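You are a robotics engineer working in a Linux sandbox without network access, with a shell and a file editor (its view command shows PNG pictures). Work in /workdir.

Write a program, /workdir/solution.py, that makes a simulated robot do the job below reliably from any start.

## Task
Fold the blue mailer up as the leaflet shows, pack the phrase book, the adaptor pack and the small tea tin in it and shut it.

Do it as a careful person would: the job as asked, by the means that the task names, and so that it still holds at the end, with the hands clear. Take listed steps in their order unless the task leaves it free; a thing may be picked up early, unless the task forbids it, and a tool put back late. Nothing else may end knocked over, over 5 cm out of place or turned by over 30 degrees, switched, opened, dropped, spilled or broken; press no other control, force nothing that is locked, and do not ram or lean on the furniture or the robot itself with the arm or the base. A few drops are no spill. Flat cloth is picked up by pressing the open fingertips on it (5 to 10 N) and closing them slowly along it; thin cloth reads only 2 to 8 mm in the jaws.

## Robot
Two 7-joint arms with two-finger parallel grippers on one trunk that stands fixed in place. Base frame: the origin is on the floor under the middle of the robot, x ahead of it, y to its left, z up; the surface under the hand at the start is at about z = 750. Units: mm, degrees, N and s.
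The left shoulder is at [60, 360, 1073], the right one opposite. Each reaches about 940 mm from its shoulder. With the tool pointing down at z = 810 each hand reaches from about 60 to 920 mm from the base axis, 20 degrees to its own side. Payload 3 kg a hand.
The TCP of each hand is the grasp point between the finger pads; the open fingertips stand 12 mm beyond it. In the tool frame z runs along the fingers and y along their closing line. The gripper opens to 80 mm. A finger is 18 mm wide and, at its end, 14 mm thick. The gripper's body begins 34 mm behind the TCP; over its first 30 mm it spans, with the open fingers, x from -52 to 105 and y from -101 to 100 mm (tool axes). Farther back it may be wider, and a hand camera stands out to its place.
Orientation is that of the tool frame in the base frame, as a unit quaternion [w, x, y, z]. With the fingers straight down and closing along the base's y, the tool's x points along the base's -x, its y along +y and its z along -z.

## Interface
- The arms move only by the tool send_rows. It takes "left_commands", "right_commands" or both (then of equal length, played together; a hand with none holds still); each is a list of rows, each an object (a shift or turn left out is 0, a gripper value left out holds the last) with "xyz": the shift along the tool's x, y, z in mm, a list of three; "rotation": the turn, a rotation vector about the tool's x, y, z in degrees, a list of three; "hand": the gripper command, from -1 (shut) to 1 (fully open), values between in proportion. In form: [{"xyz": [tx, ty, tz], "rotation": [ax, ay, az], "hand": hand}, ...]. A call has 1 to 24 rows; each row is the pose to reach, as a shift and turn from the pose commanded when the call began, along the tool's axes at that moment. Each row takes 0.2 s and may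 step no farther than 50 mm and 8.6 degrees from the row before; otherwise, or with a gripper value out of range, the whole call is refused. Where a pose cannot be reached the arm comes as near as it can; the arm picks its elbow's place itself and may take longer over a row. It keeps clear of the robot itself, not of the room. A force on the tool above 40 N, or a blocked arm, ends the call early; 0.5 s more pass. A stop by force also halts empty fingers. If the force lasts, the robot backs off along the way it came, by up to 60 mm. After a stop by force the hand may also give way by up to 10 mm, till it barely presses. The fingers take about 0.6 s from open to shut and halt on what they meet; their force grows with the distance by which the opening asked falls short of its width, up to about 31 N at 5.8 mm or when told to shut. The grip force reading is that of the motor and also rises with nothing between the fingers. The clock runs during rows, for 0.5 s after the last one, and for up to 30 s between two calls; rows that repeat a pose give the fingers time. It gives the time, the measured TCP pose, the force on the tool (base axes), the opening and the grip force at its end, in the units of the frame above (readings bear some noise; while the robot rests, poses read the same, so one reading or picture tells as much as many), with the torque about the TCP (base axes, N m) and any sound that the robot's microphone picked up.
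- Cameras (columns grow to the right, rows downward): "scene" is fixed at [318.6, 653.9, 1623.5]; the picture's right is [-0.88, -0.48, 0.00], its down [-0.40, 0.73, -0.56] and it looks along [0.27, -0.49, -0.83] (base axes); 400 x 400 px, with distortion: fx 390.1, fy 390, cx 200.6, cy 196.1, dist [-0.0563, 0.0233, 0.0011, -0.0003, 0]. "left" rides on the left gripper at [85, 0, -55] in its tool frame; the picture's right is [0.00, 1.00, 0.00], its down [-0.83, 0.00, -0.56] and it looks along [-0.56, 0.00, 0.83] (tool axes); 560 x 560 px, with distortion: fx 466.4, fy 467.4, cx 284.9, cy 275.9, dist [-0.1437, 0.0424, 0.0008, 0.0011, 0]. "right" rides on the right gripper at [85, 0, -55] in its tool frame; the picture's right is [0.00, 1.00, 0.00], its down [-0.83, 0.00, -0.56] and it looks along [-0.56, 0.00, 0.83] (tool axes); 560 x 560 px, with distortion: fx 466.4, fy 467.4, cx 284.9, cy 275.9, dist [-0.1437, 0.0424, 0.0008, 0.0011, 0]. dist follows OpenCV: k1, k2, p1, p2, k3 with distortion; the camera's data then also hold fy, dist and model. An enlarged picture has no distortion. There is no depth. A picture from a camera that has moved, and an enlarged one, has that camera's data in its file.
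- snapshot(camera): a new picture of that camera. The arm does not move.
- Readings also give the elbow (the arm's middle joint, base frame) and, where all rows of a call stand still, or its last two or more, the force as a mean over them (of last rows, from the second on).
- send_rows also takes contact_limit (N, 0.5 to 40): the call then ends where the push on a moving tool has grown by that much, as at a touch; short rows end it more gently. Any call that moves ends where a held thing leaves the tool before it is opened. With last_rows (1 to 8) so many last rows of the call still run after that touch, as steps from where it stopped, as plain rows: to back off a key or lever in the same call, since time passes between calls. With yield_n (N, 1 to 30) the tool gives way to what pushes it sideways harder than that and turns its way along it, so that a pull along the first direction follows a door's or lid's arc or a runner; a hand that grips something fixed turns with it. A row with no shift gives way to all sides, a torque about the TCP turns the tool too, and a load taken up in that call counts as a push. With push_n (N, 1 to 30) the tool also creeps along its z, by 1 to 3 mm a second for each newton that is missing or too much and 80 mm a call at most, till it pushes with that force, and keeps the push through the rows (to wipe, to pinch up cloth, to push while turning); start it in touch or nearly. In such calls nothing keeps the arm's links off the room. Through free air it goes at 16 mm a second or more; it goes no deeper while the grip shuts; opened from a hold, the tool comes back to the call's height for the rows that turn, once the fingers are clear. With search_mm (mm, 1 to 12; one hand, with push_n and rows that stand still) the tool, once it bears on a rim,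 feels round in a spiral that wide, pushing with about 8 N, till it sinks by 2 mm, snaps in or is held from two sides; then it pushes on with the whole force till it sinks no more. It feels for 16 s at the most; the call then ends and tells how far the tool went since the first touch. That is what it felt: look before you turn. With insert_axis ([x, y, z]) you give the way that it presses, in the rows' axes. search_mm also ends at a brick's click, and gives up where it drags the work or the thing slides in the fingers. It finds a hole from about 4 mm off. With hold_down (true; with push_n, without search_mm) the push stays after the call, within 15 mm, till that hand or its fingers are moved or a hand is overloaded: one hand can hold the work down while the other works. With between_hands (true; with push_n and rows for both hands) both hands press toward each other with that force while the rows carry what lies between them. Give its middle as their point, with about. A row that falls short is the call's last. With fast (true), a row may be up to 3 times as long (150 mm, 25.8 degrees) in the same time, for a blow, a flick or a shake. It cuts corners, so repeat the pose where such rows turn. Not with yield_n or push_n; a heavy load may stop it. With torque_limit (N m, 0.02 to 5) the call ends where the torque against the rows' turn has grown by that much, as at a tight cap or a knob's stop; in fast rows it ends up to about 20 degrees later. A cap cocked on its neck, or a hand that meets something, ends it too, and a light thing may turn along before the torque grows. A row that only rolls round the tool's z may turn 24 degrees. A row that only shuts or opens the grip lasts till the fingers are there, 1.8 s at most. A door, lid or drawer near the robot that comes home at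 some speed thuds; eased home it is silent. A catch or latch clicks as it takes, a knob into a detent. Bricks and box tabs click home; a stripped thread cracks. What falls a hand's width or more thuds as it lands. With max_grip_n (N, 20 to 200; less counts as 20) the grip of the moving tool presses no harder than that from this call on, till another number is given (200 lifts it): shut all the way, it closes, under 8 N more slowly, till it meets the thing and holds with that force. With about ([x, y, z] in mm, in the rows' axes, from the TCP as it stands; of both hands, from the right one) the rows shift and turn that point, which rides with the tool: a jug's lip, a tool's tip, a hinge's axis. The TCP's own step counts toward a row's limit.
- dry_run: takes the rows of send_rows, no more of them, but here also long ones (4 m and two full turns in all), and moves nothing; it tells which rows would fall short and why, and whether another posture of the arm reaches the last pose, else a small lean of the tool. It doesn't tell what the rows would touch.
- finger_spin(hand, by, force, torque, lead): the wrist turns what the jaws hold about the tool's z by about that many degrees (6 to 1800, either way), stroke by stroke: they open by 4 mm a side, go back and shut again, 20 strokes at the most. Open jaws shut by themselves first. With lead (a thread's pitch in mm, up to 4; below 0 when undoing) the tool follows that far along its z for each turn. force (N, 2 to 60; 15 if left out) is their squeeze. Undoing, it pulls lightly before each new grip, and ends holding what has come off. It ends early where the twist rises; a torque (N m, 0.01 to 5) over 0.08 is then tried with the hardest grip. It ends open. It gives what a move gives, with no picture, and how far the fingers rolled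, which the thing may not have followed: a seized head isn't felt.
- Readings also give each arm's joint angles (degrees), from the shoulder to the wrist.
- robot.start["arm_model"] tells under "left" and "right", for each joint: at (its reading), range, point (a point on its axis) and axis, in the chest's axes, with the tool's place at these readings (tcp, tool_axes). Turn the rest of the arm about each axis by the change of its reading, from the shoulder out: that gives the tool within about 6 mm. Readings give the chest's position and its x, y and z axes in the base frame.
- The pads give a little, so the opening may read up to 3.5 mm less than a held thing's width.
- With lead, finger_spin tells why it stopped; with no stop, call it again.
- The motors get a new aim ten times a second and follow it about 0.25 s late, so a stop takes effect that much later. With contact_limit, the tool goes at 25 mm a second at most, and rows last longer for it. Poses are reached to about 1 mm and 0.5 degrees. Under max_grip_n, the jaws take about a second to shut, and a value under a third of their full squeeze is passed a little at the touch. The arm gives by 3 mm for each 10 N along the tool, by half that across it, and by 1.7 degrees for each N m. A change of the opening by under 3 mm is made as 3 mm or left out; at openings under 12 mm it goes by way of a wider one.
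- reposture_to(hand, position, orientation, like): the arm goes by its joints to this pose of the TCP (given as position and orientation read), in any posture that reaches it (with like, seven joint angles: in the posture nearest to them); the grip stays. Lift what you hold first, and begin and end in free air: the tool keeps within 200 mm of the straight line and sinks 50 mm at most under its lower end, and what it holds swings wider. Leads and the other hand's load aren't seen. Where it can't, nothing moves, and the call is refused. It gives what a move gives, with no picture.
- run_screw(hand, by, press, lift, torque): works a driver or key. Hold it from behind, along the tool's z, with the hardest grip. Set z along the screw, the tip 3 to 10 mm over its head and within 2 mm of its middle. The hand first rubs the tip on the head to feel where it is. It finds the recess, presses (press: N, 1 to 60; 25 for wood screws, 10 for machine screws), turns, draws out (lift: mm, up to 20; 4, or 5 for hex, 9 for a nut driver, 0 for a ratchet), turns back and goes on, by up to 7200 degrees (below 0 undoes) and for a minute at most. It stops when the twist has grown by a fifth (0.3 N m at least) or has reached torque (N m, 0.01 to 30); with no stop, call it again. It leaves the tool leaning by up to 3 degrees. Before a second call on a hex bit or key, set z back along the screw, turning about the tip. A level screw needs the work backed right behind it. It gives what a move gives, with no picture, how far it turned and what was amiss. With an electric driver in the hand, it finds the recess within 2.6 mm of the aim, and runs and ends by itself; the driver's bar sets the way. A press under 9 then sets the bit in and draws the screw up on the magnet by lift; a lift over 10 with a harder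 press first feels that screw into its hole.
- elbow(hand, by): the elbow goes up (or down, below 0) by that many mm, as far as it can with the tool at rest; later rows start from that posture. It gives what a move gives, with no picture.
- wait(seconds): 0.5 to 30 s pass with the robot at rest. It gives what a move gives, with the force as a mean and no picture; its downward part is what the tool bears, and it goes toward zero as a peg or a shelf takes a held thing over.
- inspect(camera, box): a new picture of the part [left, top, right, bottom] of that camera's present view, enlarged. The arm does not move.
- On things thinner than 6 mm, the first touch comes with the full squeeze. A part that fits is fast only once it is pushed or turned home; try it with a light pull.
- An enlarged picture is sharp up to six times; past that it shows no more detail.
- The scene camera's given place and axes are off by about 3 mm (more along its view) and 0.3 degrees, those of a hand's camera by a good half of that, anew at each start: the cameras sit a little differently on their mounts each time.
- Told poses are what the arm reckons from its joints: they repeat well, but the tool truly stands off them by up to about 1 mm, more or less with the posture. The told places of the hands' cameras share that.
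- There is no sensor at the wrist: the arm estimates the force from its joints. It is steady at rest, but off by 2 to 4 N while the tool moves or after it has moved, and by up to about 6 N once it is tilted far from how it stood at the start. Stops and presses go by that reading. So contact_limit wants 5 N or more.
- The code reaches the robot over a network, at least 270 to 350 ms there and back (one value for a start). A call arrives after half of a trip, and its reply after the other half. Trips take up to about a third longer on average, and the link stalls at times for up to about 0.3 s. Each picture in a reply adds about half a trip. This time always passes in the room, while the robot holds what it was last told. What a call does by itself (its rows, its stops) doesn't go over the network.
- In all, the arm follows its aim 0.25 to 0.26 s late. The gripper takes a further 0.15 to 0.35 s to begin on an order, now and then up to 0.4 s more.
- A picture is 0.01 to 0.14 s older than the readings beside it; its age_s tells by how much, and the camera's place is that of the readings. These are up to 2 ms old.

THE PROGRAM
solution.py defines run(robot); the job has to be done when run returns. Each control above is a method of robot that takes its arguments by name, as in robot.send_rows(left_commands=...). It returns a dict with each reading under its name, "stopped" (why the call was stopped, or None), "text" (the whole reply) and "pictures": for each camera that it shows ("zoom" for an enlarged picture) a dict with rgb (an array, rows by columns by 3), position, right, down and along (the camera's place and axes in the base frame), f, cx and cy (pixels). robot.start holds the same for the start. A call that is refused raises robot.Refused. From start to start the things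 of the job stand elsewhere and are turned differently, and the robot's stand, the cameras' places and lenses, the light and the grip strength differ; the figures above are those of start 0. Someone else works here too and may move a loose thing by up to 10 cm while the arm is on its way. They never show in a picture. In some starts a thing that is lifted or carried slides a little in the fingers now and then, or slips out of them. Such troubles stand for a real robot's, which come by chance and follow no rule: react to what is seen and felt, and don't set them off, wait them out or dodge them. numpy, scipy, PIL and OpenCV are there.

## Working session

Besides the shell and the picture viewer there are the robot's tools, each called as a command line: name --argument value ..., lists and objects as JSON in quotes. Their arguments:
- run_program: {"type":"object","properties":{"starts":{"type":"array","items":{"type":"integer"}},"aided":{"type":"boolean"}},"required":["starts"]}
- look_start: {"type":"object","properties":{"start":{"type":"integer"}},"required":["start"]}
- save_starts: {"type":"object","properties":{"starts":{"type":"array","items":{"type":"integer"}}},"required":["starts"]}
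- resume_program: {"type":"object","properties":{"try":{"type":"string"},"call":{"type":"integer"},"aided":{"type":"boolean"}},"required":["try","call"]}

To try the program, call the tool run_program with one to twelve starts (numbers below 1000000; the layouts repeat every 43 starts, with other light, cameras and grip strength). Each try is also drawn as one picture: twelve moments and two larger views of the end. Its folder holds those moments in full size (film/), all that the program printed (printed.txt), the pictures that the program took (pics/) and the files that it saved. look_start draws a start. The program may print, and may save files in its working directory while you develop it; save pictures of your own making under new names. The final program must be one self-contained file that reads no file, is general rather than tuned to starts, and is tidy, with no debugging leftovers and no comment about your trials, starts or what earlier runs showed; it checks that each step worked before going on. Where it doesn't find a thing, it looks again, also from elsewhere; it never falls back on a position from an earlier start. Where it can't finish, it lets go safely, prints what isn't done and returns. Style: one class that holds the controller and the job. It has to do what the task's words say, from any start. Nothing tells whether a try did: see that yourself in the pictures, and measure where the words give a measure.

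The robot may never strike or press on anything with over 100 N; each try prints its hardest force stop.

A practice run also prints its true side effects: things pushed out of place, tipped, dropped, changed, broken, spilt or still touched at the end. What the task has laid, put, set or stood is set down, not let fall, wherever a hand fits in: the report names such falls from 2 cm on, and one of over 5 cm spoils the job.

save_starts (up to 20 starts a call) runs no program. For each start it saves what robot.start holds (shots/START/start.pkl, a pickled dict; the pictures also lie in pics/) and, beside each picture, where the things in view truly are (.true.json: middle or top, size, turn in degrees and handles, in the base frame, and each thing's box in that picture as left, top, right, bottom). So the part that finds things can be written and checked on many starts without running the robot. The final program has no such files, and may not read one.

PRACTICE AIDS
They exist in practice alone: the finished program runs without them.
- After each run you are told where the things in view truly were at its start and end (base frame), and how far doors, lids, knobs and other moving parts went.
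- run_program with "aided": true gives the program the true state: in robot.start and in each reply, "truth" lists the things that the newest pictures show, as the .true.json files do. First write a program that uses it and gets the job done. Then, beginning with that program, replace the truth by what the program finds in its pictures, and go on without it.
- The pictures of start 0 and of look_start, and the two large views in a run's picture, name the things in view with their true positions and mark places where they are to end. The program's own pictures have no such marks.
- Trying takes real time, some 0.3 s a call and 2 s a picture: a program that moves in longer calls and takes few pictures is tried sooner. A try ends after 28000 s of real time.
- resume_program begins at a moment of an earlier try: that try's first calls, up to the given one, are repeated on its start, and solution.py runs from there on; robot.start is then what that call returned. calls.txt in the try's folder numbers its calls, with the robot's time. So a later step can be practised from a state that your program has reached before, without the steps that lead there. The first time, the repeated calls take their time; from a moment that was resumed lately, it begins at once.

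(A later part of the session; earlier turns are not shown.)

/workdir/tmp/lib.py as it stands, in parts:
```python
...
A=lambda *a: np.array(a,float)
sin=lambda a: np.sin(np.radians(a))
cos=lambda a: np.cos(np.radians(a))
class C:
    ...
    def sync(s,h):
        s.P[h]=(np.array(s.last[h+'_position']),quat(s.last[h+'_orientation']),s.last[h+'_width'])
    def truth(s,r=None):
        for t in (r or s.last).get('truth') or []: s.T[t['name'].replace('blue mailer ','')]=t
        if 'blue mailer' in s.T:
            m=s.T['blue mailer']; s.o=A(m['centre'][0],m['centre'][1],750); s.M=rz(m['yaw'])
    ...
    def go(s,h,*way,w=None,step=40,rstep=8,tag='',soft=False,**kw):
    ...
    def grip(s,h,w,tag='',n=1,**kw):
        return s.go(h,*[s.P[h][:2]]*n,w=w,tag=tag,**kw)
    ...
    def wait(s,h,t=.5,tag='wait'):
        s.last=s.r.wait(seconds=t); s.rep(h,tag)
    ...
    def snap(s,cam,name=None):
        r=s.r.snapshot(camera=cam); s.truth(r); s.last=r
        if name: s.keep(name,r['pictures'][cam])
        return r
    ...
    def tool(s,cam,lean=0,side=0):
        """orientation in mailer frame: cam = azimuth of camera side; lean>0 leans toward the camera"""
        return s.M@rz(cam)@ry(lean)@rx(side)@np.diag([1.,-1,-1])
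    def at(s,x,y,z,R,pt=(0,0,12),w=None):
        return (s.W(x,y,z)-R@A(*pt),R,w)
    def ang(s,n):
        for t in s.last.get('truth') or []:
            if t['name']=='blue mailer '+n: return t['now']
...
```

run_program --starts '[18]' --aided true

```text
start 18: the program ran to its end; ended at 94 s after 46 calls; force stops 0; side effects: none; picture: runs/026_start18/film.png
truly, at the start (base frame, mm): blue mailer middle [481.0, 73.0, 751.0], turned 8.0 degrees; phrase book middle [441.0, -316.0, 762.0], turned 159.0 degrees; blue mailer inside top [480.0, 77.0, 753.0], turned 8.0 degrees; adaptor pack middle [480.0, -229.0, 763.0], turned 152.0 degrees; small tea tin middle [514.0, -154.0, 762.0], turned 156.0 degrees; gift tray middle [473.0, -245.0, 754.0], turned 156.0 degrees; blue mailer right back ear middle [583.0, 173.0, 751.0], turned to 0.0 degrees (shut 90.0, open 0.0); blue mailer back wall middle [469.0, 158.0, 751.0], turned to -0.0 degrees (shut 90.0, open 0.0); blue mailer right outer wall middle [602.0, 90.0, 751.0], turned to -0.0 degrees (shut 90.0, open 0.0); blue mailer right lid wing middle [559.0, 256.0, 751.0], turned to 0.0 degrees (shut 90.0, open 0.0); blue mailer right wall top middle [634.0, 95.0, 751.0], turned to 0.0 degrees (shut 90.0, open 0.0); blue mailer lid middle [457.0, 241.0, 751.0], turned to -0.0 degrees (shut 90.0, open 0.0); blue mailer right inner wall middle [666.0, 100.0, 751.0], turned to 0.0 degrees (shut 90.0, open 0.0); blue mailer right front ear middle [607.0, 6.0, 751.0], turned to -0.0 degrees (shut 90.0, open 0.0); blue mailer front wall middle [493.0, -12.0, 751.0], turned to 0.0 degrees (shut 90.0, open 0.0); leaflet middle [818.0, 230.0, 883.0], turned -90.0 degrees
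truly, at the end (base frame, mm): blue mailer middle [447.0, 238.0, 752.0], turned -4.0 degrees; blue mailer inside top [447.0, 242.0, 753.0], turned -4.0 degrees; small tea tin middle [514.0, -154.0, 762.0], turned 156.0 degrees; blue mailer front wall middle [440.0, 154.0, 761.0], turned to 19.9 degrees (shut 90.0, open 0.0); blue mailer left front ear middle [326.0, 164.0, 761.0], turned to 0.0 degrees (shut 90.0, open 0.0); blue mailer left outer wall middle [325.0, 247.0, 752.0], turned to 0.0 degrees (shut 90.0, open 0.0); blue mailer left wall top middle [292.0, 249.0, 752.0], turned to -0.0 degrees (shut 90.0, open 0.0); blue mailer back wall middle [453.0, 323.0, 752.0], turned to -0.1 degrees (shut 90.0, open 0.0); blue mailer right front ear middle [555.0, 147.0, 761.0], turned to 0.0 degrees (shut 90.0, open 0.0); blue mailer left back ear middle [339.0, 330.0, 752.0], turned to 0.0 degrees (shut 90.0, open 0.0); blue mailer left inner wall middle [261.0, 252.0, 752.0], turned to -0.0 degrees (shut 90.0, open 0.0); blue mailer right outer wall middle [569.0, 229.0, 752.0], turned to 0.0 degrees (shut 90.0, open 0.0); blue mailer right wall top middle [601.0, 226.0, 752.0], turned to -0.0 degrees (shut 90.0, open 0.0); blue mailer right back ear middle [568.0, 313.0, 752.0], turned to 0.0 degrees (shut 90.0, open 0.0); blue mailer lid middle [459.0, 407.0, 752.0], turned to 0.1 degrees (shut 90.0, open 0.0); blue mailer right inner wall middle [633.0, 224.0, 752.0], turned to -0.0 degrees (shut 90.0, open 0.0)
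truly, parts that move: blue mailer right back ear turns from 90 (shut) to 0 (open) degrees: 0 at the start, 0 to 0 on the way, 0 at the end; blue mailer back wall turns from 90 (shut) to 0 (open) degrees: -0 at the start, -0.1 to -0 on the way, -0.1 at the end; blue mailer right outer wall turns from 90 (shut) to 0 (open) degrees: -0 at the start, -0 to -0 on the way, 0 at the end; blue mailer right lid wing turns from 90 (shut) to 0 (open) degrees: 0 at the start, 0 to 0 on the way, 0 at the end; blue mailer right wall top turns from 90 (shut) to 0 (open) degrees: 0 at the start, 0 to 0 on the way, -0 at the end; blue mailer lid turns from 90 (shut) to 0 (open) degrees: -0 at the start, -0 to 0.1 on the way, 0.1 at the end; blue mailer right inner wall turns from 90 (shut) to 0 (open) degrees: 0 at the start, 0 to 0 on the way, -0 at the end; blue mailer right front ear turns from 90 (shut) to 0 (open) degrees: -0 at the start, -0 to -0 on the way, 0 at the end
seen 16
dragpress l e 1,1,4 r 0,-0,-0 F -2,1,13 w79.7 g0 | 0,0,1 8 0 
drag l e 1,-2,4 r -0,-0,0 F 2,-2,13 w80.1 g0 | 19,-30,2 0 0 
dragged l e 1,1,-1 r -0,0,0 F 2,1,0 w80.1 g0 | 18,-29,2 0 0 
 r e -0,-0,-0 r 0,0,-0 F 1,-1,0 w80.1 g0 oF -8,-2,32 | 0,0,1 0 0 
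free B [-120.4    0.7] F [ 1.4 -0.6  0.4] H [-9.7  6.3] [-8. -2. 32.] fw 0.0
push B [-113.5    0.9] F [ 0.3 -9.1  2.5] H [-10.6   6.2] [-7. -0. 32.] fw -0.0
a6 B [-113.7    5.1] F [ 1.4 -7.4 -1. ] H [-10.6   6.2] [-7. -0. 31.] fw 4.3
a12 B [-112.7   10.6] F [ 2.6 -7.8 -2.4] H [-10.6   6.2] [-7.  0. 32.] fw 9.5
a18 B [-111.6   15.2] F [ 3.1 -8.  -3.4] H [-10.5   6.2] [-7.  0. 31.] fw 14.5
a24 B [-110.2   20. ] F [ 1.1 -8.7 -2.9] H [-10.5   6.2] [-7.  0. 31.] fw 19.5
a32 B [-106.5   28.3] F [  2.2 -10.1  -0.3] H [-10.5   6.2] [-7.  0. 31.] fw 28.4
a40 B [-102.    34.8] F [  1.2 -10.7   1.3] H [-10.5   6.2] [-7.  0. 31.] fw 36.1
a50 B [-95.1  42.8] F [  1.2 -10.5   4.7] H [-10.5   6.2] [-7.  0. 31.] fw 46.6
a60 B [-87.   48.7] F [  1.4 -11.3   7.6] H [-10.4   6.2] [-7.  1. 31.] fw 56.8
off r e -0,-0,-1 r 0,0,0 F 1,-1,0 w80.1 g0 oF -6,1,30 | 1,2,1 0 0 fw=26
pinch r e -0,-1,-0 r 0,-0,0 F 0,-2,-0 w0.0 g8 | 0,11,2 0 0 fw=20
to70 r e -0,0,-1 r 0,-0,0 F 2,-2,-0 w0.0 g8 | 0,11,2 0 0 fw=20
out r e -0,-0,-1 r 0,-0,0 F 2,-1,0 w59.8 g0 | 0,11,2 0 0 fw=20
pinch r e -0,-1,-1 r -0,0,0 F 1,-2,0 w0.0 g0 | 2,12,2 -1 0 fw=20
to90 r e -0,0,-1 r 0,-0,0 F 1,-0,-0 w0.0 g1 | 2,12,2 -1 0 fw=20
out r e -0,-0,-1 r 0,-0,0 F 1,-0,-0 w59.8 g0 | 2,12,2 -1 0 fw=20
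pinch r e -1,-0,-1 r 0,-0,0 F 3,-1,0 w0.0 g11 | 2,11,2 -3 0 fw=20
to105 r e -0,0,-0 r -0,-0,-0 F 1,0,-0 w0.0 g11 | 2,11,2 -3 0 fw=20
out r e -0,-0,-0 r -0,-0,-0 F 0,1,-1 w60.2 g0 | 2,11,2 -3 0 fw=20
pinch r e -1,-0,-1 r 0,-0,0 F 2,-1,-1 w0.0 g10 | 1,12,2 -4 0 fw=20
SHORT r e 0,0,0 r 0,0,0 F -0,-1,0 w0.0 g11 right hand out of reach, approached as far as the arm can: row 9 (row 9: the arm would meet the other arm; short by 3.0 mm and 3.0 degrees) | 1,12,2 -4 0 fw=20
```

```bash
cd /workdir
sed -n 18,28p runs/026_start18/calls.txt
python3 - <<'EOF'
s=open('tmp/lib.py').read()
s+='''    def free(s,h,d=(0,0,40)):
        p,R,w=s.P[h]; s.go(h,(p+s.M@A(*d),R)); s.sync(h)
'''
open('tmp/lib.py','w').write(s)
EOF
cat > tmp/e.py <<'EOF'
def run(robot):
    c=C(robot); h='right'; g='left'
    c.free(g); c.go(g,c.at(0,300,250,c.tool(90)))
    X=-35
    for top in (70,90,105,120,130):
        c.truth(); a=c.ang('front wall')
        def wall(a,r=38,w=None,off=0): return c.at(X,-56.5-r*cos(a)-off*sin(a),1.4+r*sin(a)-off*cos(a),c.tool(180,0,a-90),w=w)
        b=max(a,62); off=10 if a<40 else 0
        c.go(h,wall(b,95,off=off),w=80); c.go(h,wall(b,40,off=off),step=15)
        c.go(h,wall(b,w=0),step=2,max_grip_n=20,tag='pinch')
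        c.grip(h,0)
        c.go(h,*[wall(b) for b in np.linspace(b,top,10)],wall(top),wall(top),tag='to%d'%top)
        c.grip(h,80,n=3)
        c.go(h,wall(top,95),tag='out')
    c.wait(h,20)
    c.snap('scene','end')
EOF
cat tmp/lib.py tmp/e.py > solution.py
```

```text
18 34.8 s send_rows
19 36.7 s send_rows
20 38.5 s send_rows
21 40.4 s send_rows
22 42.2 s send_rows
23 43.4 s send_rows
24 45.9 s send_rows
25 47.5 s send_rows
26 49.2 s send_rows
27 52.2 s send_rows
28 55.5 s send_rows
```

resume_program --try "026_start18" --call 24 --aided true

```text
start 18: the program ran to its end; ended at 105 s after 30 calls; force stops 0; side effects: none; picture: runs/027_start18/film.png
truly, at the start (base frame, mm): blue mailer middle [481.0, 73.0, 751.0], turned 8.0 degrees; phrase book middle [441.0, -316.0, 762.0], turned 159.0 degrees; blue mailer inside top [480.0, 77.0, 753.0], turned 8.0 degrees; adaptor pack middle [480.0, -229.0, 763.0], turned 152.0 degrees; small tea tin middle [514.0, -154.0, 762.0], turned 156.0 degrees; gift tray middle [473.0, -245.0, 754.0], turned 156.0 degrees; blue mailer right back ear middle [583.0, 173.0, 751.0], turned to 0.0 degrees (shut 90.0, open 0.0); blue mailer back wall middle [469.0, 158.0, 751.0], turned to -0.0 degrees (shut 90.0, open 0.0); blue mailer right outer wall middle [602.0, 90.0, 751.0], turned to -0.0 degrees (shut 90.0, open 0.0); blue mailer right lid wing middle [559.0, 256.0, 751.0], turned to 0.0 degrees (shut 90.0, open 0.0); blue mailer right wall top middle [634.0, 95.0, 751.0], turned to 0.0 degrees (shut 90.0, open 0.0); blue mailer lid middle [457.0, 241.0, 751.0], turned to -0.0 degrees (shut 90.0, open 0.0); blue mailer right inner wall middle [666.0, 100.0, 751.0], turned to 0.0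 degrees (shut 90.0, open 0.0); blue mailer right front ear middle [607.0, 6.0, 751.0], turned to -0.0 degrees (shut 90.0, open 0.0); blue mailer front wall middle [493.0, -12.0, 751.0], turned to 0.0 degrees (shut 90.0, open 0.0); leaflet middle [818.0, 230.0, 883.0], turned -90.0 degrees
truly, at the end (base frame, mm): blue mailer middle [447.0, 283.0, 752.0], turned -4.0 degrees; blue mailer inside top [447.0, 287.0, 753.0], turned -4.0 degrees; blue mailer front wall middle [441.0, 201.0, 764.0], turned to 25.5 degrees (shut 90.0, open 0.0); blue mailer left front ear middle [326.0, 210.0, 763.0], turned to 0.0 degrees (shut 90.0, open 0.0); blue mailer left outer wall middle [325.0, 292.0, 752.0], turned to -0.0 degrees (shut 90.0, open 0.0); blue mailer left wall top middle [292.0, 295.0, 752.0], turned to -0.0 degrees (shut 90.0, open 0.0); blue mailer back wall middle [453.0, 368.0, 752.0], turned to -0.0 degrees (shut 90.0, open 0.0); blue mailer left back ear middle [339.0, 376.0, 752.0], turned to 0.0 degrees (shut 90.0, open 0.0); blue mailer right front ear middle [555.0, 193.0, 763.0], turned to 0.0 degrees (shut 90.0, open 0.0); blue mailer left inner wall middle [261.0, 297.0, 752.0], turned to -0.0 degrees (shut 90.0, open 0.0); blue mailer right outer wall middle [569.0, 274.0, 752.0], turned to 0.0 degrees (shut 90.0, open 0.0); blue mailer right back ear middle [568.0, 358.0, 752.0], turned to 0.0 degrees (shut 90.0, open 0.0); blue mailer right wall top middle [601.0, 271.0, 752.0], turned to 0.0 degrees (shut 90.0, open 0.0); blue mailer lid middle [460.0, 452.0, 752.0], turned to 0.1 degrees (shut 90.0, open 0.0); blue mailer left lid wing middle [357.0, 461.0, 752.0], turned to 0.0 degrees (shut 90.0, open 0.0); blue mailer right inner wall middle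 [633.0, 269.0, 752.0], turned to -0.0 degrees (shut 90.0, open 0.0)
truly, parts that move: blue mailer right back ear turns from 90 (shut) to 0 (open) degrees: 0 at the start, 0 to 0 on the way, 0 at the end; blue mailer back wall turns from 90 (shut) to 0 (open) degrees: -0 at the start, -0 to -0 on the way, -0 at the end; blue mailer right outer wall turns from 90 (shut) to 0 (open) degrees: -0 at the start, -0 to -0 on the way, 0 at the end; blue mailer right lid wing turns from 90 (shut) to 0 (open) degrees: 0 at the start, 0 to 0 on the way, 0 at the end; blue mailer right wall top turns from 90 (shut) to 0 (open) degrees: 0 at the start, 0 to 0 on the way, 0 at the end; blue mailer lid turns from 90 (shut) to 0 (open) degrees: -0 at the start, -0 to 0.1 on the way, 0.1 at the end; blue mailer right inner wall turns from 90 (shut) to 0 (open) degrees: 0 at the start, 0 to 0 on the way, -0 at the end; blue mailer right front ear turns from 90 (shut) to 0 (open) degrees: -0 at the start, -0 to -0 on the way, 0 at the end
pinch r e -0,-0,0 r -0,0,0 F 1,-2,1 w38.1 g0 | 1,18,2 -1 0 fw=26
to70 r e -0,-0,0 r 0,-0,0 F 2,-2,1 w0.3 g0 | 1,22,2 -1 0 fw=26
out r e 0,-0,-0 r -0,-0,0 F 1,-0,0 w80.1 g0 | 1,22,2 -1 0 fw=26
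pinch r e 0,0,-0 r -0,-0,0 F 1,-2,-1 w37.7 g0 | 1,19,2 -2 0 fw=26
to90 r e 0,0,-0 r 0,-0,0 F 0,-1,-0 w0.0 g0 | 1,23,2 -2 0 fw=26
out r e -1,0,0 r 0,-0,0 F 1,-0,0 w80.1 g0 | 1,23,2 -2 0 fw=26
pinch r e 0,-0,0 r -0,-0,-0 F 2,-2,-1 w38.1 g0 | 1,18,2 -3 0 fw=26
to105 r e -1,-0,0 r -0,-0,-0 F -0,-1,0 w0.0 g0 | 1,23,2 -3 0 fw=26
out r e -0,1,-0 r -0,-0,-0 F 1,-0,-0 w80.1 g0 | 1,23,2 -3 0 fw=26
pinch r e -0,1,0 r -0,-0,-0 F 3,-1,1 w32.1 g0 | 1,20,2 -4 0 fw=26
to120 r e 0,0,0 r -0,-0,-0 F 1,1,1 w0.3 g0 | 1,23,2 -4 0 fw=26
SHORT r e 0,0,0 r 0,0,0 F 1,1,0 w79.6 g0 right hand out of reach, approached as far as the arm can: row 2 (row 2: the arm is stretched; short by 11.0 mm and 0.0 degrees) | 1,23,2 -4 0 fw=26
```

```bash
cd /workdir
cat > tmp/e.py <<'EOF'
def run(robot):
    c=C(robot); h='right'; g='left'
    X=-27; F=(0,54.5,12)
    def arc(a,d):
        t=np.interp(a,(40,85),(0,1)); R=c.tool(180,-0*t,1.5-25*t)
        return c.at(X,-56.5-(57.5-d)*cos(a),(57.5-d)*sin(a)-10,R,F)
    c.go(h,arc(26,-15)); c.go(h,arc(26,4),step=3,tag='touch')
    a0=26
    for a,d in ((40,4),(55,3),(70,0),(85,0)):
        c.go(h,*[arc(b,d) for b in np.linspace(a0,a,5)[1:]],arc(a,d),arc(a,d),tag='a%d'%a); a0=a
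    p,R,w=c.P[h]; c.go(h,(p+c.M@A(0,-40,0),R),step=8); c.go(h,(p+c.M@A(0,-60,60),R),tag='off')
    c.free(g); c.go(g,c.at(0,300,250,c.tool(90)))
    X=-35
    for top in (90,105,120,130):
        c.truth(); a=c.ang('front wall')
        def wall(a,r=38,w=None,off=0): return c.at(X,-56.5-r*cos(a)-off*sin(a),1.4+r*sin(a)-off*cos(a),c.tool(180,0,a-90),w=w)
        b=max(a,60)
        c.go(h,wall(b,85),w=60); c.go(h,wall(b),step=15)
        c.grip(h,0,'pinch',max_grip_n=20)
        c.go(h,*[wall(b) for b in np.linspace(b,top,10)],wall(top),wall(top),tag='to%d'%top)
        c.go(h,*[wall(b) for b in np.linspace(top,top-20,4)],wall(top-20),tag='back')
        c.grip(h,50,n=3)
        c.go(h,wall(top-20,85),tag='out')
    c.wait(h,20)
    c.snap('scene','end')
EOF
cat tmp/lib.py tmp/e.py > solution.py
```

```text
(no output)
```

resume_program --try "026_start18" --call 24 --aided true

```text
start 18: the program ran to its end; ended at 117 s after 35 calls; force stops 0; side effects: none; picture: runs/028_start18/film.png
truly, at the start (base frame, mm): blue mailer middle [481.0, 73.0, 751.0], turned 8.0 degrees; phrase book middle [441.0, -316.0, 762.0], turned 159.0 degrees; blue mailer inside top [480.0, 77.0, 753.0], turned 8.0 degrees; adaptor pack middle [480.0, -229.0, 763.0], turned 152.0 degrees; small tea tin middle [514.0, -154.0, 762.0], turned 156.0 degrees; gift tray middle [473.0, -245.0, 754.0], turned 156.0 degrees; blue mailer right back ear middle [583.0, 173.0, 751.0], turned to 0.0 degrees (shut 90.0, open 0.0); blue mailer back wall middle [469.0, 158.0, 751.0], turned to -0.0 degrees (shut 90.0, open 0.0); blue mailer right outer wall middle [602.0, 90.0, 751.0], turned to -0.0 degrees (shut 90.0, open 0.0); blue mailer right lid wing middle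 [559.0, 256.0, 751.0], turned to 0.0 degrees (shut 90.0, open 0.0); blue mailer right wall top middle [634.0, 95.0, 751.0], turned to 0.0 degrees (shut 90.0, open 0.0); blue mailer lid middle [457.0, 241.0, 751.0], turned to -0.0 degrees (shut 90.0, open 0.0); blue mailer right inner wall middle [666.0, 100.0, 751.0], turned to 0.0 degrees (shut 90.0, open 0.0); blue mailer right front ear middle [607.0, 6.0, 751.0], turned to -0.0 degrees (shut 90.0, open 0.0); blue mailer front wall middle [493.0, -12.0, 751.0], turned to 0.0 degrees (shut 90.0, open 0.0); leaflet middle [818.0, 230.0, 883.0], turned -90.0 degrees
truly, at the end (base frame, mm): blue mailer middle [446.0, 261.0, 752.0], turned -3.0 degrees; phrase book middle [441.0, -316.0, 762.0], turned 159.0 degrees; blue mailer inside top [447.0, 265.0, 753.0], turned -3.0 degrees; blue mailer front wall middle [441.0, 177.0, 761.0], turned to 19.9 degrees (shut 90.0, open 0.0); blue mailer left front ear middle [327.0, 185.0, 761.0], turned to 0.0 degrees (shut 90.0, open 0.0); blue mailer left outer wall middle [324.0, 268.0, 752.0], turned to -0.0 degrees (shut 90.0, open 0.0); blue mailer left wall top middle [292.0, 270.0, 752.0], turned to -0.0 degrees (shut 90.0, open 0.0); blue mailer back wall middle [452.0, 346.0, 752.0], turned to -0.2 degrees (shut 90.0, open 0.0); blue mailer left back ear middle [337.0, 352.0, 752.0], turned to 0.0 degrees (shut 90.0, open 0.0); blue mailer right front ear middle [556.0, 171.0, 761.0], turned to 0.0 degrees (shut 90.0, open 0.0); blue mailer left inner wall middle [260.0, 272.0, 752.0], turned to -0.0 degrees (shut 90.0, open 0.0); blue mailer right outer wall middle [569.0, 253.0, 752.0], turned to 0.0 degrees (shut 90.0, open 0.0); blue mailer lid middle [457.0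, 430.0, 752.0], turned to 0.1 degrees (shut 90.0, open 0.0); blue mailer left lid wing middle [354.0, 437.0, 752.0], turned to 0.0 degrees (shut 90.0, open 0.0); blue mailer right lid wing middle [560.0, 424.0, 752.0], turned to 0.0 degrees (shut 90.0, open 0.0); blue mailer tuck flap middle [462.0, 510.0, 752.0], turned to -0.0 degrees (shut 90.0, open 0.0)
truly, parts that move: blue mailer right back ear turns from 90 (shut) to 0 (open) degrees: 0 at the start, 0 to 0 on the way, 0 at the end; blue mailer back wall turns from 90 (shut) to 0 (open) degrees: -0 at the start, -0.2 to -0 on the way, -0.2 at the end; blue mailer right outer wall turns from 90 (shut) to 0 (open) degrees: -0 at the start, -0 to -0 on the way, 0 at the end; blue mailer right lid wing turns from 90 (shut) to 0 (open) degrees: 0 at the start, 0 to 0 on the way, 0 at the end; blue mailer right wall top turns from 90 (shut) to 0 (open) degrees: 0 at the start, 0 to 0 on the way, -0 at the end; blue mailer lid turns from 90 (shut) to 0 (open) degrees: -0 at the start, -0 to 0.1 on the way, 0.1 at the end; blue mailer right inner wall turns from 90 (shut) to 0 (open) degrees: 0 at the start, 0 to 0 on the way, -0 at the end; blue mailer right front ear turns from 90 (shut) to 0 (open) degrees: -0 at the start, -0 to -0 on the way, 0 at the end
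touch r e -0,-0,0 r -0,-0,0 F 0,-0,-1 w80.1 g0 | 0,5,2 0 0 fw=25
a40 r e 0,-0,1 r -0,-0,0 F 1,-1,-1 w80.1 g0 | 0,12,2 -1 0 fw=25
a55 r e 0,0,0 r -0,-0,0 F 1,-1,-1 w80.1 g0 | 0,12,2 -1 0 fw=25
a70 r e 0,0,1 r -0,-0,0 F 2,-1,-1 w80.1 g0 | 0,12,2 -1 0 fw=25
a85 r e 0,0,1 r -0,-0,0 F 2,-2,-0 w80.1 g0 | 0,12,2 -1 0 fw=25
off r e -0,0,-1 r -0,-0,0 F 2,-1,0 w80.1 g0 | 0,12,2 -1 0 fw=25
pinch r e -0,-0,0 r -0,-0,0 F 2,-2,-1 w0.0 g10 | 1,14,2 -1 0 fw=20
to90 r e -0,0,-0 r -0,-0,0 F 2,-1,-1 w0.0 g9 | 1,14,2 -1 0 fw=20
back r e -0,-0,0 r 0,-0,0 F 2,-2,-1 w0.0 g9 | 1,14,2 -1 0 fw=20
out r e -1,0,-0 r 0,-0,0 F 2,-1,-1 w50.3 g0 | 1,14,2 -1 0 fw=20
pinch r e -1,-0,-0 r -0,-0,-0 F 2,-2,-0 w0.0 g0 | 2,14,2 -2 0 fw=20
to105 r e -0,-0,0 r -0,-0,-0 F 0,-1,-0 w0.0 g0 | 2,14,2 -2 0 fw=20
back r e -0,0,0 r -0,-0,0 F 1,-0,0 w0.0 g0 | 2,14,2 -2 0 fw=20
out r e -1,-0,-0 r -0,-0,0 F 2,0,-0 w50.2 g0 | 2,14,2 -2 0 fw=20
pinch r e -0,-0,-0 r -0,-0,0 F 2,-1,0 w0.0 g6 | 2,14,2 -3 0 fw=20
to120 r e -0,-0,0 r -0,-0,0 F 0,1,0 w0.0 g7 | 2,14,2 -3 0 fw=20
back r e -1,0,-0 r -0,-0,-0 F 1,1,-1 w0.0 g7 | 2,14,2 -3 0 fw=20
out r e -1,1,0 r -0,-0,0 F 1,-1,-0 w50.2 g0 | 2,14,2 -3 0 fw=20
pinch r e -1,-0,-0 r -0,-0,-0 F 2,-2,-0 w0.0 g10 | -1,15,2 -3 0 fw=20
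SHORT r e 0,0,0 r 0,0,0 F 1,0,1 w0.0 g10 oF -2,-3,3 right hand out of reach, approached as far as the arm can: row 10 (row 10: the arm is stretched; short by 3.0 mm and 3.0 degrees) | -1,15,2 -3 0 fw=20
```

```bash
cd /workdir; python3 - <<'EOF'
s=open('tmp/e.py').read()
s=s.replace("    c.free(g);","    if c.ang('front wall')<45: return\n    c.free(g);").replace("    c.go(h,arc(26,-15));","    assert c.last[g+'_wrist_force'][2]>15\n    c.go(h,arc(26,-15));")
s=s.replace("c.go(g,c.at(0,300,250,c.tool(90)))","c.go(g,c.at(0,300,250,c.tool(90)))").replace("(90,105,120,130)","(90,105,120,128)")
open('tmp/e.py','w').write(s)
EOF
cat tmp/lib.py tmp/e.py > solution.py
```

```text
(no output)
```

resume_program --try "026_start18" --call 23 --aided true

```text
start 18: the program ran to its end; ended at 59 s after 8 calls; force stops 0; side effects: gift box is still touched; picture: runs/029_start18/film.png
truly, at the start (base frame, mm): blue mailer middle [481.0, 73.0, 751.0], turned 8.0 degrees; phrase book middle [441.0, -316.0, 762.0], turned 159.0 degrees; blue mailer inside top [480.0, 77.0, 753.0], turned 8.0 degrees; adaptor pack middle [480.0, -229.0, 763.0], turned 152.0 degrees; small tea tin middle [514.0, -154.0, 762.0], turned 156.0 degrees; gift tray middle [473.0, -245.0, 754.0], turned 156.0 degrees; blue mailer right back ear middle [583.0, 173.0, 751.0], turned to 0.0 degrees (shut 90.0, open 0.0); blue mailer back wall middle [469.0, 158.0, 751.0], turned to -0.0 degrees (shut 90.0, open 0.0); blue mailer right outer wall middle [602.0, 90.0, 751.0], turned to -0.0 degrees (shut 90.0, open 0.0); blue mailer right lid wing middle [559.0, 256.0, 751.0], turned to 0.0 degrees (shut 90.0, open 0.0); blue mailer right wall top middle [634.0, 95.0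, 751.0], turned to 0.0 degrees (shut 90.0, open 0.0); blue mailer lid middle [457.0, 241.0, 751.0], turned to -0.0 degrees (shut 90.0, open 0.0); blue mailer right inner wall middle [666.0, 100.0, 751.0], turned to 0.0 degrees (shut 90.0, open 0.0); blue mailer right front ear middle [607.0, 6.0, 751.0], turned to -0.0 degrees (shut 90.0, open 0.0); blue mailer front wall middle [493.0, -12.0, 751.0], turned to 0.0 degrees (shut 90.0, open 0.0); leaflet middle [818.0, 230.0, 883.0], turned -90.0 degrees
truly, at the end (base frame, mm): blue mailer middle [439.0, 193.0, 751.0], turned 0.0 degrees; blue mailer inside top [439.0, 197.0, 753.0], turned 0.0 degrees; small tea tin middle [514.0, -154.0, 762.0], turned 156.0 degrees; blue mailer front wall middle [439.0, 115.0, 771.0], turned to 41.6 degrees (shut 90.0, open 0.0); blue mailer back wall middle [440.0, 278.0, 752.0], turned to 0.0 degrees (shut 90.0, open 0.0); blue mailer left outer wall middle [317.0, 194.0, 752.0], turned to 0.0 degrees (shut 90.0, open 0.0); blue mailer left front ear middle [324.0, 116.0, 770.0], turned to 0.0 degrees (shut 90.0, open 0.0); blue mailer right outer wall middle [562.0, 192.0, 752.0], turned to 0.0 degrees (shut 90.0, open 0.0); blue mailer right front ear middle [554.0, 115.0, 770.0], turned to 0.0 degrees (shut 90.0, open 0.0); blue mailer right back ear middle [555.0, 276.0, 752.0], turned to 0.0 degrees (shut 90.0, open 0.0); blue mailer lid middle [441.0, 362.0, 752.0], turned to -0.0 degrees (shut 90.0, open 0.0); blue mailer right wall top middle [594.0, 192.0, 752.0], turned to -0.0 degrees (shut 90.0, open 0.0); blue mailer left lid wing middle [337.0, 364.0, 752.0], turned to 0.0 degrees (shut 90.0, open 0.0); blue mailer right inner wall middle [626.0, 191.0, 752.0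], turned to -0.0 degrees (shut 90.0, open 0.0); blue mailer right lid wing middle [544.0, 362.0, 752.0], turned to 0.0 degrees (shut 90.0, open 0.0); blue mailer tuck flap middle [441.0, 442.0, 751.0], turned to 0.0 degrees (shut 90.0, open 0.0)
truly, parts that move: blue mailer right back ear turns from 90 (shut) to 0 (open) degrees: 0 at the start, 0 to 0 on the way, 0 at the end; blue mailer back wall turns from 90 (shut) to 0 (open) degrees: -0 at the start, -0 to -0 on the way, 0 at the end; blue mailer right outer wall turns from 90 (shut) to 0 (open) degrees: -0 at the start, -0 to -0 on the way, 0 at the end; blue mailer right lid wing turns from 90 (shut) to 0 (open) degrees: 0 at the start, 0 to 0 on the way, 0 at the end; blue mailer right wall top turns from 90 (shut) to 0 (open) degrees: 0 at the start, 0 to 0 on the way, -0 at the end; blue mailer lid turns from 90 (shut) to 0 (open) degrees: -0 at the start, -0 to -0 on the way, -0 at the end; blue mailer right inner wall turns from 90 (shut) to 0 (open) degrees: 0 at the start, 0 to 0 on the way, -0 at the end; blue mailer right front ear turns from 90 (shut) to 0 (open) degrees: -0 at the start, -0 to -0 on the way, 0 at the end
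touch r e 0,-3,1 r -0,-0,-0 F -1,-10,4 w78.7 g0 oF -7,0,31 | 0,0,1 0 0 fw=25
a40 r e 0,-3,1 r 0,-0,-0 F -2,-10,4 w78.4 g0 oF -7,1,31 | 0,0,1 0 0 fw=38
a55 r e 0,-2,1 r 0,-0,-0 F -0,-9,3 w79.1 g0 oF -7,0,31 | 0,0,1 0 0 fw=52
a70 r e 1,-1,0 r -0,0,-0 F 1,-5,0 w79.4 g0 oF -7,0,31 | 0,0,1 0 0 fw=66
a85 r e 1,-1,1 r -0,-0,-0 F 1,-6,1 w79.6 g0 oF -7,0,31 | 0,0,1 0 0 fw=84
off r e 1,1,0 r -0,-0,-0 F 2,-2,1 w80.1 g0 oF -7,0,31 | 0,0,1 0 0 fw=42
```

```bash
cd /workdir
cat > tmp/e.py <<'EOF'
def run(robot):
    c=C(robot); h='right'; g='left'
    X=-40; F=(0,54.5,12)
    def arc(a,d=0):
        t=np.interp(a,(40,85),(0,1)); R=c.tool(180,10*t,1.5-28*t)
        return c.at(X,-56.5-(57.5-d)*cos(a)-(np.interp(a,(85,110),(0,4))),(57.5-d)*sin(a)-10,R,F)
    def off(t):
        p,R,w=c.P[h]; c.go(h,(p+c.M@A(0,-60,0),R),step=8,tag=t)
    c.go(h,arc(42,-15),step=15)
    for top,dw in ((85,0),(85,15),(100,0)):
        a=c.ang('front wall')
        c.go(h,arc(a,-10),arc(a,2),*[arc(b,np.interp(b,(50,70),(3,0))) for b in np.linspace(a,top,10)[1:]],step=8,tag='to%d'%top)
        if dw: c.wait(h,dw)
        off('off'); c.wait(h,5)
    c.go(h,c.at(X,-150,100,c.tool(180,0,-25)))
    c.free(g); c.go(g,c.at(0,300,300,c.tool(90)))
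    X=-35
    for top in (110,125):
        c.truth(); a=c.ang('front wall')
        def wall(a,r=36,w=None,off=0): return c.at(X,-56.5-r*cos(a)-off*sin(a),1.4+r*sin(a)-off*cos(a),c.tool(180,0,np.clip(a,60,118)-90),w=w)
        c.go(h,wall(a,85),w=60); c.go(h,wall(a),step=15)
        c.grip(h,0,'pinch',max_grip_n=20)
        if c.last[h+'_width']<1 and abs(c.ang('front wall')-a)<1 and a<55: return
        c.go(h,*[wall(b) for b in np.linspace(a,top,10)],wall(top),wall(top),tag='to%d'%top)
        c.go(h,*[wall(b) for b in np.linspace(top,top-45,7)],wall(top-45),tag='back')
        c.grip(h,50,n=3)
        c.go(h,wall(top-45,85),tag='out')
EOF
cat tmp/lib.py tmp/e.py > solution.py
```

```text
(no output)
```

resume_program --try "029_start18" --call 31 --aided true

```text
start 18: the program ran to its end; ended at 104 s after 9 calls; force stops 1, the hardest at 41 N; side effects: gift box is still touched; gift box front is still touched; picture: runs/030_start18/film.png
truly, at the start (base frame, mm): blue mailer middle [481.0, 73.0, 751.0], turned 8.0 degrees; phrase book middle [441.0, -316.0, 762.0], turned 159.0 degrees; blue mailer inside top [480.0, 77.0, 753.0], turned 8.0 degrees; adaptor pack middle [480.0, -229.0, 763.0], turned 152.0 degrees; small tea tin middle [514.0, -154.0, 762.0], turned 156.0 degrees; gift tray middle [473.0, -245.0, 754.0], turned 156.0 degrees; blue mailer right back ear middle [583.0, 173.0, 751.0], turned to 0.0 degrees (shut 90.0, open 0.0); blue mailer back wall middle [469.0, 158.0, 751.0], turned to -0.0 degrees (shut 90.0, open 0.0); blue mailer right outer wall middle [602.0, 90.0, 751.0], turned to -0.0 degrees (shut 90.0, open 0.0); blue mailer right lid wing middle [559.0, 256.0, 751.0], turned to 0.0 degrees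 (shut 90.0, open 0.0); blue mailer right wall top middle [634.0, 95.0, 751.0], turned to 0.0 degrees (shut 90.0, open 0.0); blue mailer lid middle [457.0, 241.0, 751.0], turned to -0.0 degrees (shut 90.0, open 0.0); blue mailer right inner wall middle [666.0, 100.0, 751.0], turned to 0.0 degrees (shut 90.0, open 0.0); blue mailer right front ear middle [607.0, 6.0, 751.0], turned to -0.0 degrees (shut 90.0, open 0.0); blue mailer front wall middle [493.0, -12.0, 751.0], turned to 0.0 degrees (shut 90.0, open 0.0); leaflet middle [818.0, 230.0, 883.0], turned -90.0 degrees
truly, at the end (base frame, mm): blue mailer middle [440.0, 197.0, 751.0], turned -1.0 degrees; phrase book middle [441.0, -316.0, 762.0], turned 159.0 degrees; blue mailer inside top [441.0, 201.0, 753.0], turned -1.0 degrees; adaptor pack middle [480.0, -229.0, 763.0], turned 152.0 degrees; small tea tin middle [514.0, -154.0, 762.0], turned 156.0 degrees; blue mailer front wall middle [439.0, 136.0, 780.0], turned to 80.0 degrees (shut 90.0, open 0.0); blue mailer left front ear middle [324.0, 138.0, 779.0], turned to 0.0 degrees (shut 90.0, open 0.0); blue mailer back wall middle [442.0, 283.0, 752.0], turned to 0.0 degrees (shut 90.0, open 0.0); blue mailer left outer wall middle [318.0, 200.0, 752.0], turned to 0.0 degrees (shut 90.0, open 0.0); blue mailer right outer wall middle [563.0, 195.0, 752.0], turned to 0.0 degrees (shut 90.0, open 0.0); blue mailer right front ear middle [554.0, 134.0, 779.0], turned to 0.0 degrees (shut 90.0, open 0.0); blue mailer right back ear middle [557.0, 279.0, 752.0], turned to 0.0 degrees (shut 90.0, open 0.0); blue mailer right wall top middle [595.0, 194.0, 752.0], turned to -0.0 degrees (shut 90.0, open 0.0); blue mailer lid middle [444.0, 367.0, 752.0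], turned to -0.0 degrees (shut 90.0, open 0.0); blue mailer left lid wing middle [341.0, 370.0, 752.0], turned to 0.0 degrees (shut 90.0, open 0.0); blue mailer right inner wall middle [627.0, 194.0, 752.0], turned to -0.0 degrees (shut 90.0, open 0.0)
truly, parts that move: blue mailer right back ear turns from 90 (shut) to 0 (open) degrees: 0 at the start, 0 to 0 on the way, 0 at the end; blue mailer back wall turns from 90 (shut) to 0 (open) degrees: -0 at the start, -0 to -0 on the way, 0 at the end; blue mailer right outer wall turns from 90 (shut) to 0 (open) degrees: -0 at the start, -0 to -0 on the way, 0 at the end; blue mailer right lid wing turns from 90 (shut) to 0 (open) degrees: 0 at the start, 0 to 0 on the way, 0 at the end; blue mailer right wall top turns from 90 (shut) to 0 (open) degrees: 0 at the start, 0 to 0 on the way, -0 at the end; blue mailer lid turns from 90 (shut) to 0 (open) degrees: -0 at the start, -0 to -0 on the way, -0 at the end; blue mailer right inner wall turns from 90 (shut) to 0 (open) degrees: 0 at the start, 0 to 0 on the way, -0 at the end; blue mailer right front ear turns from 90 (shut) to 0 (open) degrees: -0 at the start, -0 to -0 on the way, 0 at the end
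to85 r e -1,-0,2 r -0,0,-0 F 2,-5,2 w79.6 g0 oF -6,1,29 | 0,0,1 0 0 fw=85
off r e -1,3,2 r 0,-0,-0 F 1,4,4 w79.1 g0 oF -6,0,31 | 0,0,1 0 0 fw=44
wait r e -1,3,2 r 0,-0,-0 F 1,4,4 w79.1 g0 oF -6,-0,31 | 0,0,1 0 0 fw=44
to85 r e -1,-2,2 r -0,0,-0 F 3,-4,0 w79.6 g0 oF -6,0,31 | 0,0,1 0 0 fw=84
wait r e -1,-1,2 r -0,0,-0 F 1,-8,6 w79.6 g0 oF -6,0,30 | 1,0,1 0 0 fw=84
off r e -1,4,2 r 0,-0,0 F 1,4,4 w79.1 g0 oF -6,0,31 | 1,0,1 0 0 fw=48
wait r e -1,4,2 r 0,-0,0 F 1,4,4 w79.1 g0 oF -6,-0,31 | 1,0,1 0 0 fw=48
STOP stopped in row 15 (right hand): the force on the tool passed its limit at 41 N (the readings are fro
stop r e 0,0,0 r 0,0,0 F 2,-2,-2 w79.6 g0 oF -1,0,3 | 1,4,2 -1 0 fw=80
```

```bash
cd /workdir; tail -n 4 runs/030_start18/calls.txt
cat > tmp/e.py <<'EOF'
def run(robot):
    c=C(robot); h='right'; g='left'
    c.free(h,(0,-10,80)); c.free(g); c.go(g,c.at(0,300,300,c.tool(90)))
    X=-35
    for top,dw in ((100,0),(120,0),(120,10),(120,30),(120,60)):
        c.truth(); a=c.ang('front wall')
        def wall(a,r=36,w=None,off=0): return c.at(X,-56.5-r*cos(a)-off*sin(a),1.4+r*sin(a)-off*cos(a),c.tool(180,0,np.clip(a,60,118)-90),w=w)
        c.go(h,wall(a,85),w=50); c.go(h,wall(a),step=15)
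        c.grip(h,0,'pinch',max_grip_n=20)
        c.go(h,*[wall(b) for b in np.linspace(a,top,10)],wall(top),wall(top),tag='to%d'%top)
        if c.ang('front wall')<top-25: return
        while dw>0: c.wait(h,min(dw,30)); dw-=30
        c.go(h,*[wall(b) for b in np.linspace(top,top-45,7)],wall(top-45))
        c.grip(h,50,n=3)
        c.go(h,wall(top-45,85),tag='out')
    c.wait(h,30)
    # fold it right over with the shut fingertips
    for top in (140,160,178):
        c.truth(); a=c.ang('front wall'); R=c.tool(90,0,0)
        def over(a,r=42,off=1.5):
            return c.at(X,-56.5-r*cos(a)-off*sin(a),1.4+r*sin(a)-off*cos(a),R,(9,0,12))
        c.go(h,c.at(X,-120,90,R),over(a,42,25),w=80)
        c.go(h,*[over(b) for b in np.linspace(a,top,14)],step=8,tag='over%d'%top)
        c.go(h,*[over(b) for b in np.linspace(top,top-80,10)],c.at(X,-120,90,R),tag='rel')
EOF
python3 - <<'EOF'
s=open('tmp/e.py').read()
s=s.replace("R=c.tool(90,0,0)","R=c.tool(-90,15,0)").replace("(9,0,12))","(-7,0,12))").replace("    # fold it","    X=0\n    # fold it")
open('tmp/e.py','w').write(s)
EOF
cat tmp/lib.py tmp/e.py > solution.py
```

```text
37 91.9 s wait
38 94.3 s send_rows
39 100.2 s wait
40 103.9 s send_rows
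```

resume_program --try "030_start18" --call 39 --aided true

```text
start 18: the program ran to its end; ended at 348 s after 52 calls; force stops 0; side effects: none; picture: runs/031_start18/film.png
truly, at the start (base frame, mm): blue mailer middle [481.0, 73.0, 751.0], turned 8.0 degrees; phrase book middle [441.0, -316.0, 762.0], turned 159.0 degrees; blue mailer inside top [480.0, 77.0, 753.0], turned 8.0 degrees; adaptor pack middle [480.0, -229.0, 763.0], turned 152.0 degrees; small tea tin middle [514.0, -154.0, 762.0], turned 156.0 degrees; gift tray middle [473.0, -245.0, 754.0], turned 156.0 degrees; blue mailer right back ear middle [583.0, 173.0, 751.0], turned to 0.0 degrees (shut 90.0, open 0.0); blue mailer back wall middle [469.0, 158.0, 751.0], turned to -0.0 degrees (shut 90.0, open 0.0); blue mailer right outer wall middle [602.0, 90.0, 751.0], turned to -0.0 degrees (shut 90.0, open 0.0); blue mailer right lid wing middle [559.0, 256.0, 751.0], turned to 0.0 degrees (shut 90.0, open 0.0); blue mailer right wall top middle [634.0, 95.0, 751.0], turned to 0.0 degrees (shut 90.0, open 0.0); blue mailer lid middle [457.0, 241.0, 751.0], turned to -0.0 degrees (shut 90.0, open 0.0); blue mailer right inner wall middle [666.0, 100.0, 751.0], turned to 0.0 degrees (shut 90.0, open 0.0); blue mailer right front ear middle [607.0, 6.0, 751.0], turned to -0.0 degrees (shut 90.0, open 0.0); blue mailer front wall middle [493.0, -12.0, 751.0], turned to 0.0 degrees (shut 90.0, open 0.0); leaflet middle [818.0, 230.0, 883.0], turned -90.0 degrees
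truly, at the end (base frame, mm): blue mailer middle [443.0, 365.0, 752.0], turned 0.0 degrees; blue mailer inside top [443.0, 369.0, 753.0], turned 0.0 degrees; blue mailer front wall middle [443.0, 294.0, 776.0], turned to 60.1 degrees (shut 90.0, open 0.0); blue mailer left front ear middle [328.0, 295.0, 776.0], turned to 0.0 degrees (shut 90.0, open 0.0); blue mailer right front ear middle [558.0, 294.0, 776.0], turned to 0.0 degrees (shut 90.0, open 0.0); blue mailer left outer wall middle [321.0, 365.0, 752.0], turned to 0.0 degrees (shut 90.0, open 0.0); blue mailer right outer wall middle [566.0, 364.0, 752.0], turned to 0.0 degrees (shut 90.0, open 0.0); blue mailer left wall top middle [288.0, 365.0, 752.0], turned to -0.0 degrees (shut 90.0, open 0.0); blue mailer right wall top middle [598.0, 364.0, 752.0], turned to 0.0 degrees (shut 90.0, open 0.0); blue mailer left inner wall middle [256.0, 365.0, 752.0], turned to -0.0 degrees (shut 90.0, open 0.0); blue mailer right inner wall middle [630.0, 364.0, 752.0], turned to 0.0 degrees (shut 90.0, open 0.0); blue mailer back wall middle [443.0, 451.0, 752.0], turned to -0.0 degrees (shut 90.0, open 0.0); blue mailer left back ear middle [329.0, 449.0, 752.0], turned to 0.2 degrees (shut 90.0, open 0.0); blue mailer right back ear middle [558.0, 449.0, 752.0], turned to 0.2 degrees (shut 90.0, open 0.0); blue mailer lid middle [444.0, 534.0, 752.0], turned to 0.0 degrees (shut 90.0, open 0.0); blue mailer left lid wing middle [340.0, 536.0, 752.0], turned to 0.2 degrees (shut 90.0, open 0.0)
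truly, parts that move: blue mailer right back ear turns from 90 (shut) to 0 (open) degrees: 0 at the start, 0 to 0.2 on the way, 0.2 at the end; blue mailer back wall turns from 90 (shut) to 0 (open) degrees: -0 at the start, -0 to 0.1 on the way, -0 at the end; blue mailer right outer wall turns from 90 (shut) to 0 (open) degrees: -0 at the start, -0 to 0.2 on the way, 0 at the end; blue mailer right lid wing turns from 90 (shut) to 0 (open) degrees: 0 at the start, 0 to 0.1 on the way, 0.1 at the end; blue mailer right wall top turns from 90 (shut) to 0 (open) degrees: 0 at the start, 0 to 0 on the way, 0 at the end; blue mailer lid turns from 90 (shut) to 0 (open) degrees: -0 at the start, -0 to -0 on the way, 0 at the end; blue mailer right inner wall turns from 90 (shut) to 0 (open) degrees: 0 at the start, 0 to 0 on the way, 0 at the end; blue mailer right front ear turns from 90 (shut) to 0 (open) degrees: -0 at the start, -0 to -0 on the way, 0 at the end
pinch r e -1,1,4 r 1,0,-0 F 1,2,7 w3.1 g32 | 0,-2,2 0 0 fw=57
to100 r e -1,-0,1 r 0,0,-0 F 1,-1,0 w2.9 g19 | -1,1,2 0 0 fw=99
out r e -1,-0,-0 r 0,0,0 F 2,-1,-1 w50.2 g0 oF -2,-1,2 | 0,-2,2 0 0 fw=53
pinch r e -1,-0,2 r 0,-0,0 F 0,-0,4 w2.9 g19 oF -3,-2,2 | 0,-3,2 0 0 fw=59
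to120 r e -1,0,1 r 0,0,0 F 0,1,3 w2.9 g19 oF -3,-1,0 | 0,3,2 1 0 fw=117
out r e -0,-0,0 r 0,-0,0 F 2,-1,0 w50.0 g0 | 2,0,2 0 0 fw=61
pinch r e 0,0,0 r 0,-0,0 F 1,-2,-0 w2.9 g19 oF -2,0,2 | 0,0,2 0 0 fw=61
to120 r e -0,0,1 r 0,0,-0 F -0,1,3 w2.9 g20 | 0,2,2 0 0 fw=117
wait r e 0,0,1 r 0,0,-0 F -0,0,3 w2.9 g20 | 0,2,1 0 0 fw=117
out r e -1,-1,-1 r 0,0,0 F 2,-1,-2 w50.3 g0 oF -2,-1,2 | 0,0,2 0 0 fw=69
pinch r e -1,-1,1 r 0,0,0 F 1,-1,0 w2.9 g20 oF -2,-1,2 | 0,0,2 0 0 fw=69
to120 r e -0,0,1 r 0,0,0 F 0,1,3 w2.9 g19 oF -3,-1,2 | -1,2,2 0 0 fw=117
wait r e -0,0,1 r 0,0,0 F -0,1,3 w2.9 g20 oF -2,-1,2 | -1,2,1 0 0 fw=117
out r e 0,-1,1 r 0,-0,0 F 1,-1,-1 w50.2 g0 | 0,0,2 0 0 fw=69
pinch r e -0,-1,0 r 0,0,0 F 2,-1,-0 w2.9 g19 oF -1,-2,2 | 0,0,2 0 0 fw=69
to120 r e -0,-1,1 r 0,0,-0 F -0,-1,3 w2.9 g19 oF -2,-2,3 | 0,1,1 0 0 fw=117
wait r e -0,-1,1 r 0,0,-0 F -0,-1,3 w2.9 g19 oF -2,-1,3 | 0,1,1 0 0 fw=117
wait r e -0,-1,1 r 0,0,-0 F -0,-1,3 w2.9 g19 oF -2,-2,3 | 0,1,1 0 0 fw=117
out r e -1,-1,0 r 0,-0,-0 F 1,-0,-0 w50.2 g0 oF -1,-2,3 | 1,0,2 0 0 fw=69
wait r e -0,-1,0 r 0,-0,-0 F 0,-0,-0 w50.2 g0 oF -1,-2,3 | 1,0,2 0 0 fw=69
over140 r e 0,-1,0 r 0,0,-0 F 2,0,-1 w80.1 g0 oF -2,-1,3 | 0,52,2 0 0 fw=66
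rel r e -1,-0,-0 r 1,0,-0 F 1,-0,-1 w80.1 g0 oF -2,0,4 | 0,52,2 0 0 fw=66
over160 r e -1,-1,0 r 0,0,-0 F 2,-1,0 w80.1 g0 oF -1,-0,3 | 1,57,2 0 0 fw=66
rel r e -1,-0,1 r 1,0,-0 F 2,-2,-1 w80.1 g0 oF -0,-1,3 | 1,58,2 0 0 fw=66
over178 r e -1,-0,2 r 1,0,-0 F 1,-1,1 w80.1 g0 | 0,63,2 0 0 fw=60
rel r e -1,-0,1 r 1,0,-0 F 1,-0,0 w80.1 g0 | 0,64,2 0 0 fw=60
```

```bash
cd /workdir; grep -n wait runs/031_start18/calls.txt | tail -n 2
cat > tmp/e.py <<'EOF'
def run(robot):
    c=C(robot); h='right'; g='left'
    c.free(h,(0,-10,40)); c.go(h,c.at(0,-200,150,c.tool(-90,15)),w=0)
    Rh=c.tool(90,22,10); hx=-30
    c.go(g,c.at(hx,45,80,Rh),c.at(hx,45,20,Rh),w=0); c.go(g,c.at(hx,45,9,Rh),step=6)
    c.go(g,c.at(hx,45,7-7,Rh),step=3,tag='hold')
    X=-25
    for top in (135,150,165):
        c.truth(); a=c.ang('front wall'); R=c.tool(-90,22,10)
        def over(a,r=44,off=1.5):
            return c.at(X,-56.5-r*cos(a)-off*sin(a),1.4+r*sin(a)-off*cos(a),R,(np.interp(a,(110,160),(-9,-2)),0,12))
        c.go(h,c.at(X,-120,90,R),over(a,44,25))
        c.go(h,*[over(b) for b in np.linspace(a,top,14)],step=8,tag='over%d'%top,contact_limit=20)
        c.wait(h,8)
        c.go(h,*[over(b) for b in np.linspace(top,top-80,10)],c.at(X,-120,90,R),tag='rel')
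EOF
cat tmp/lib.py tmp/e.py > solution.py
```

```text
78:78 282.1 s wait
82:82 319.1 s wait
```

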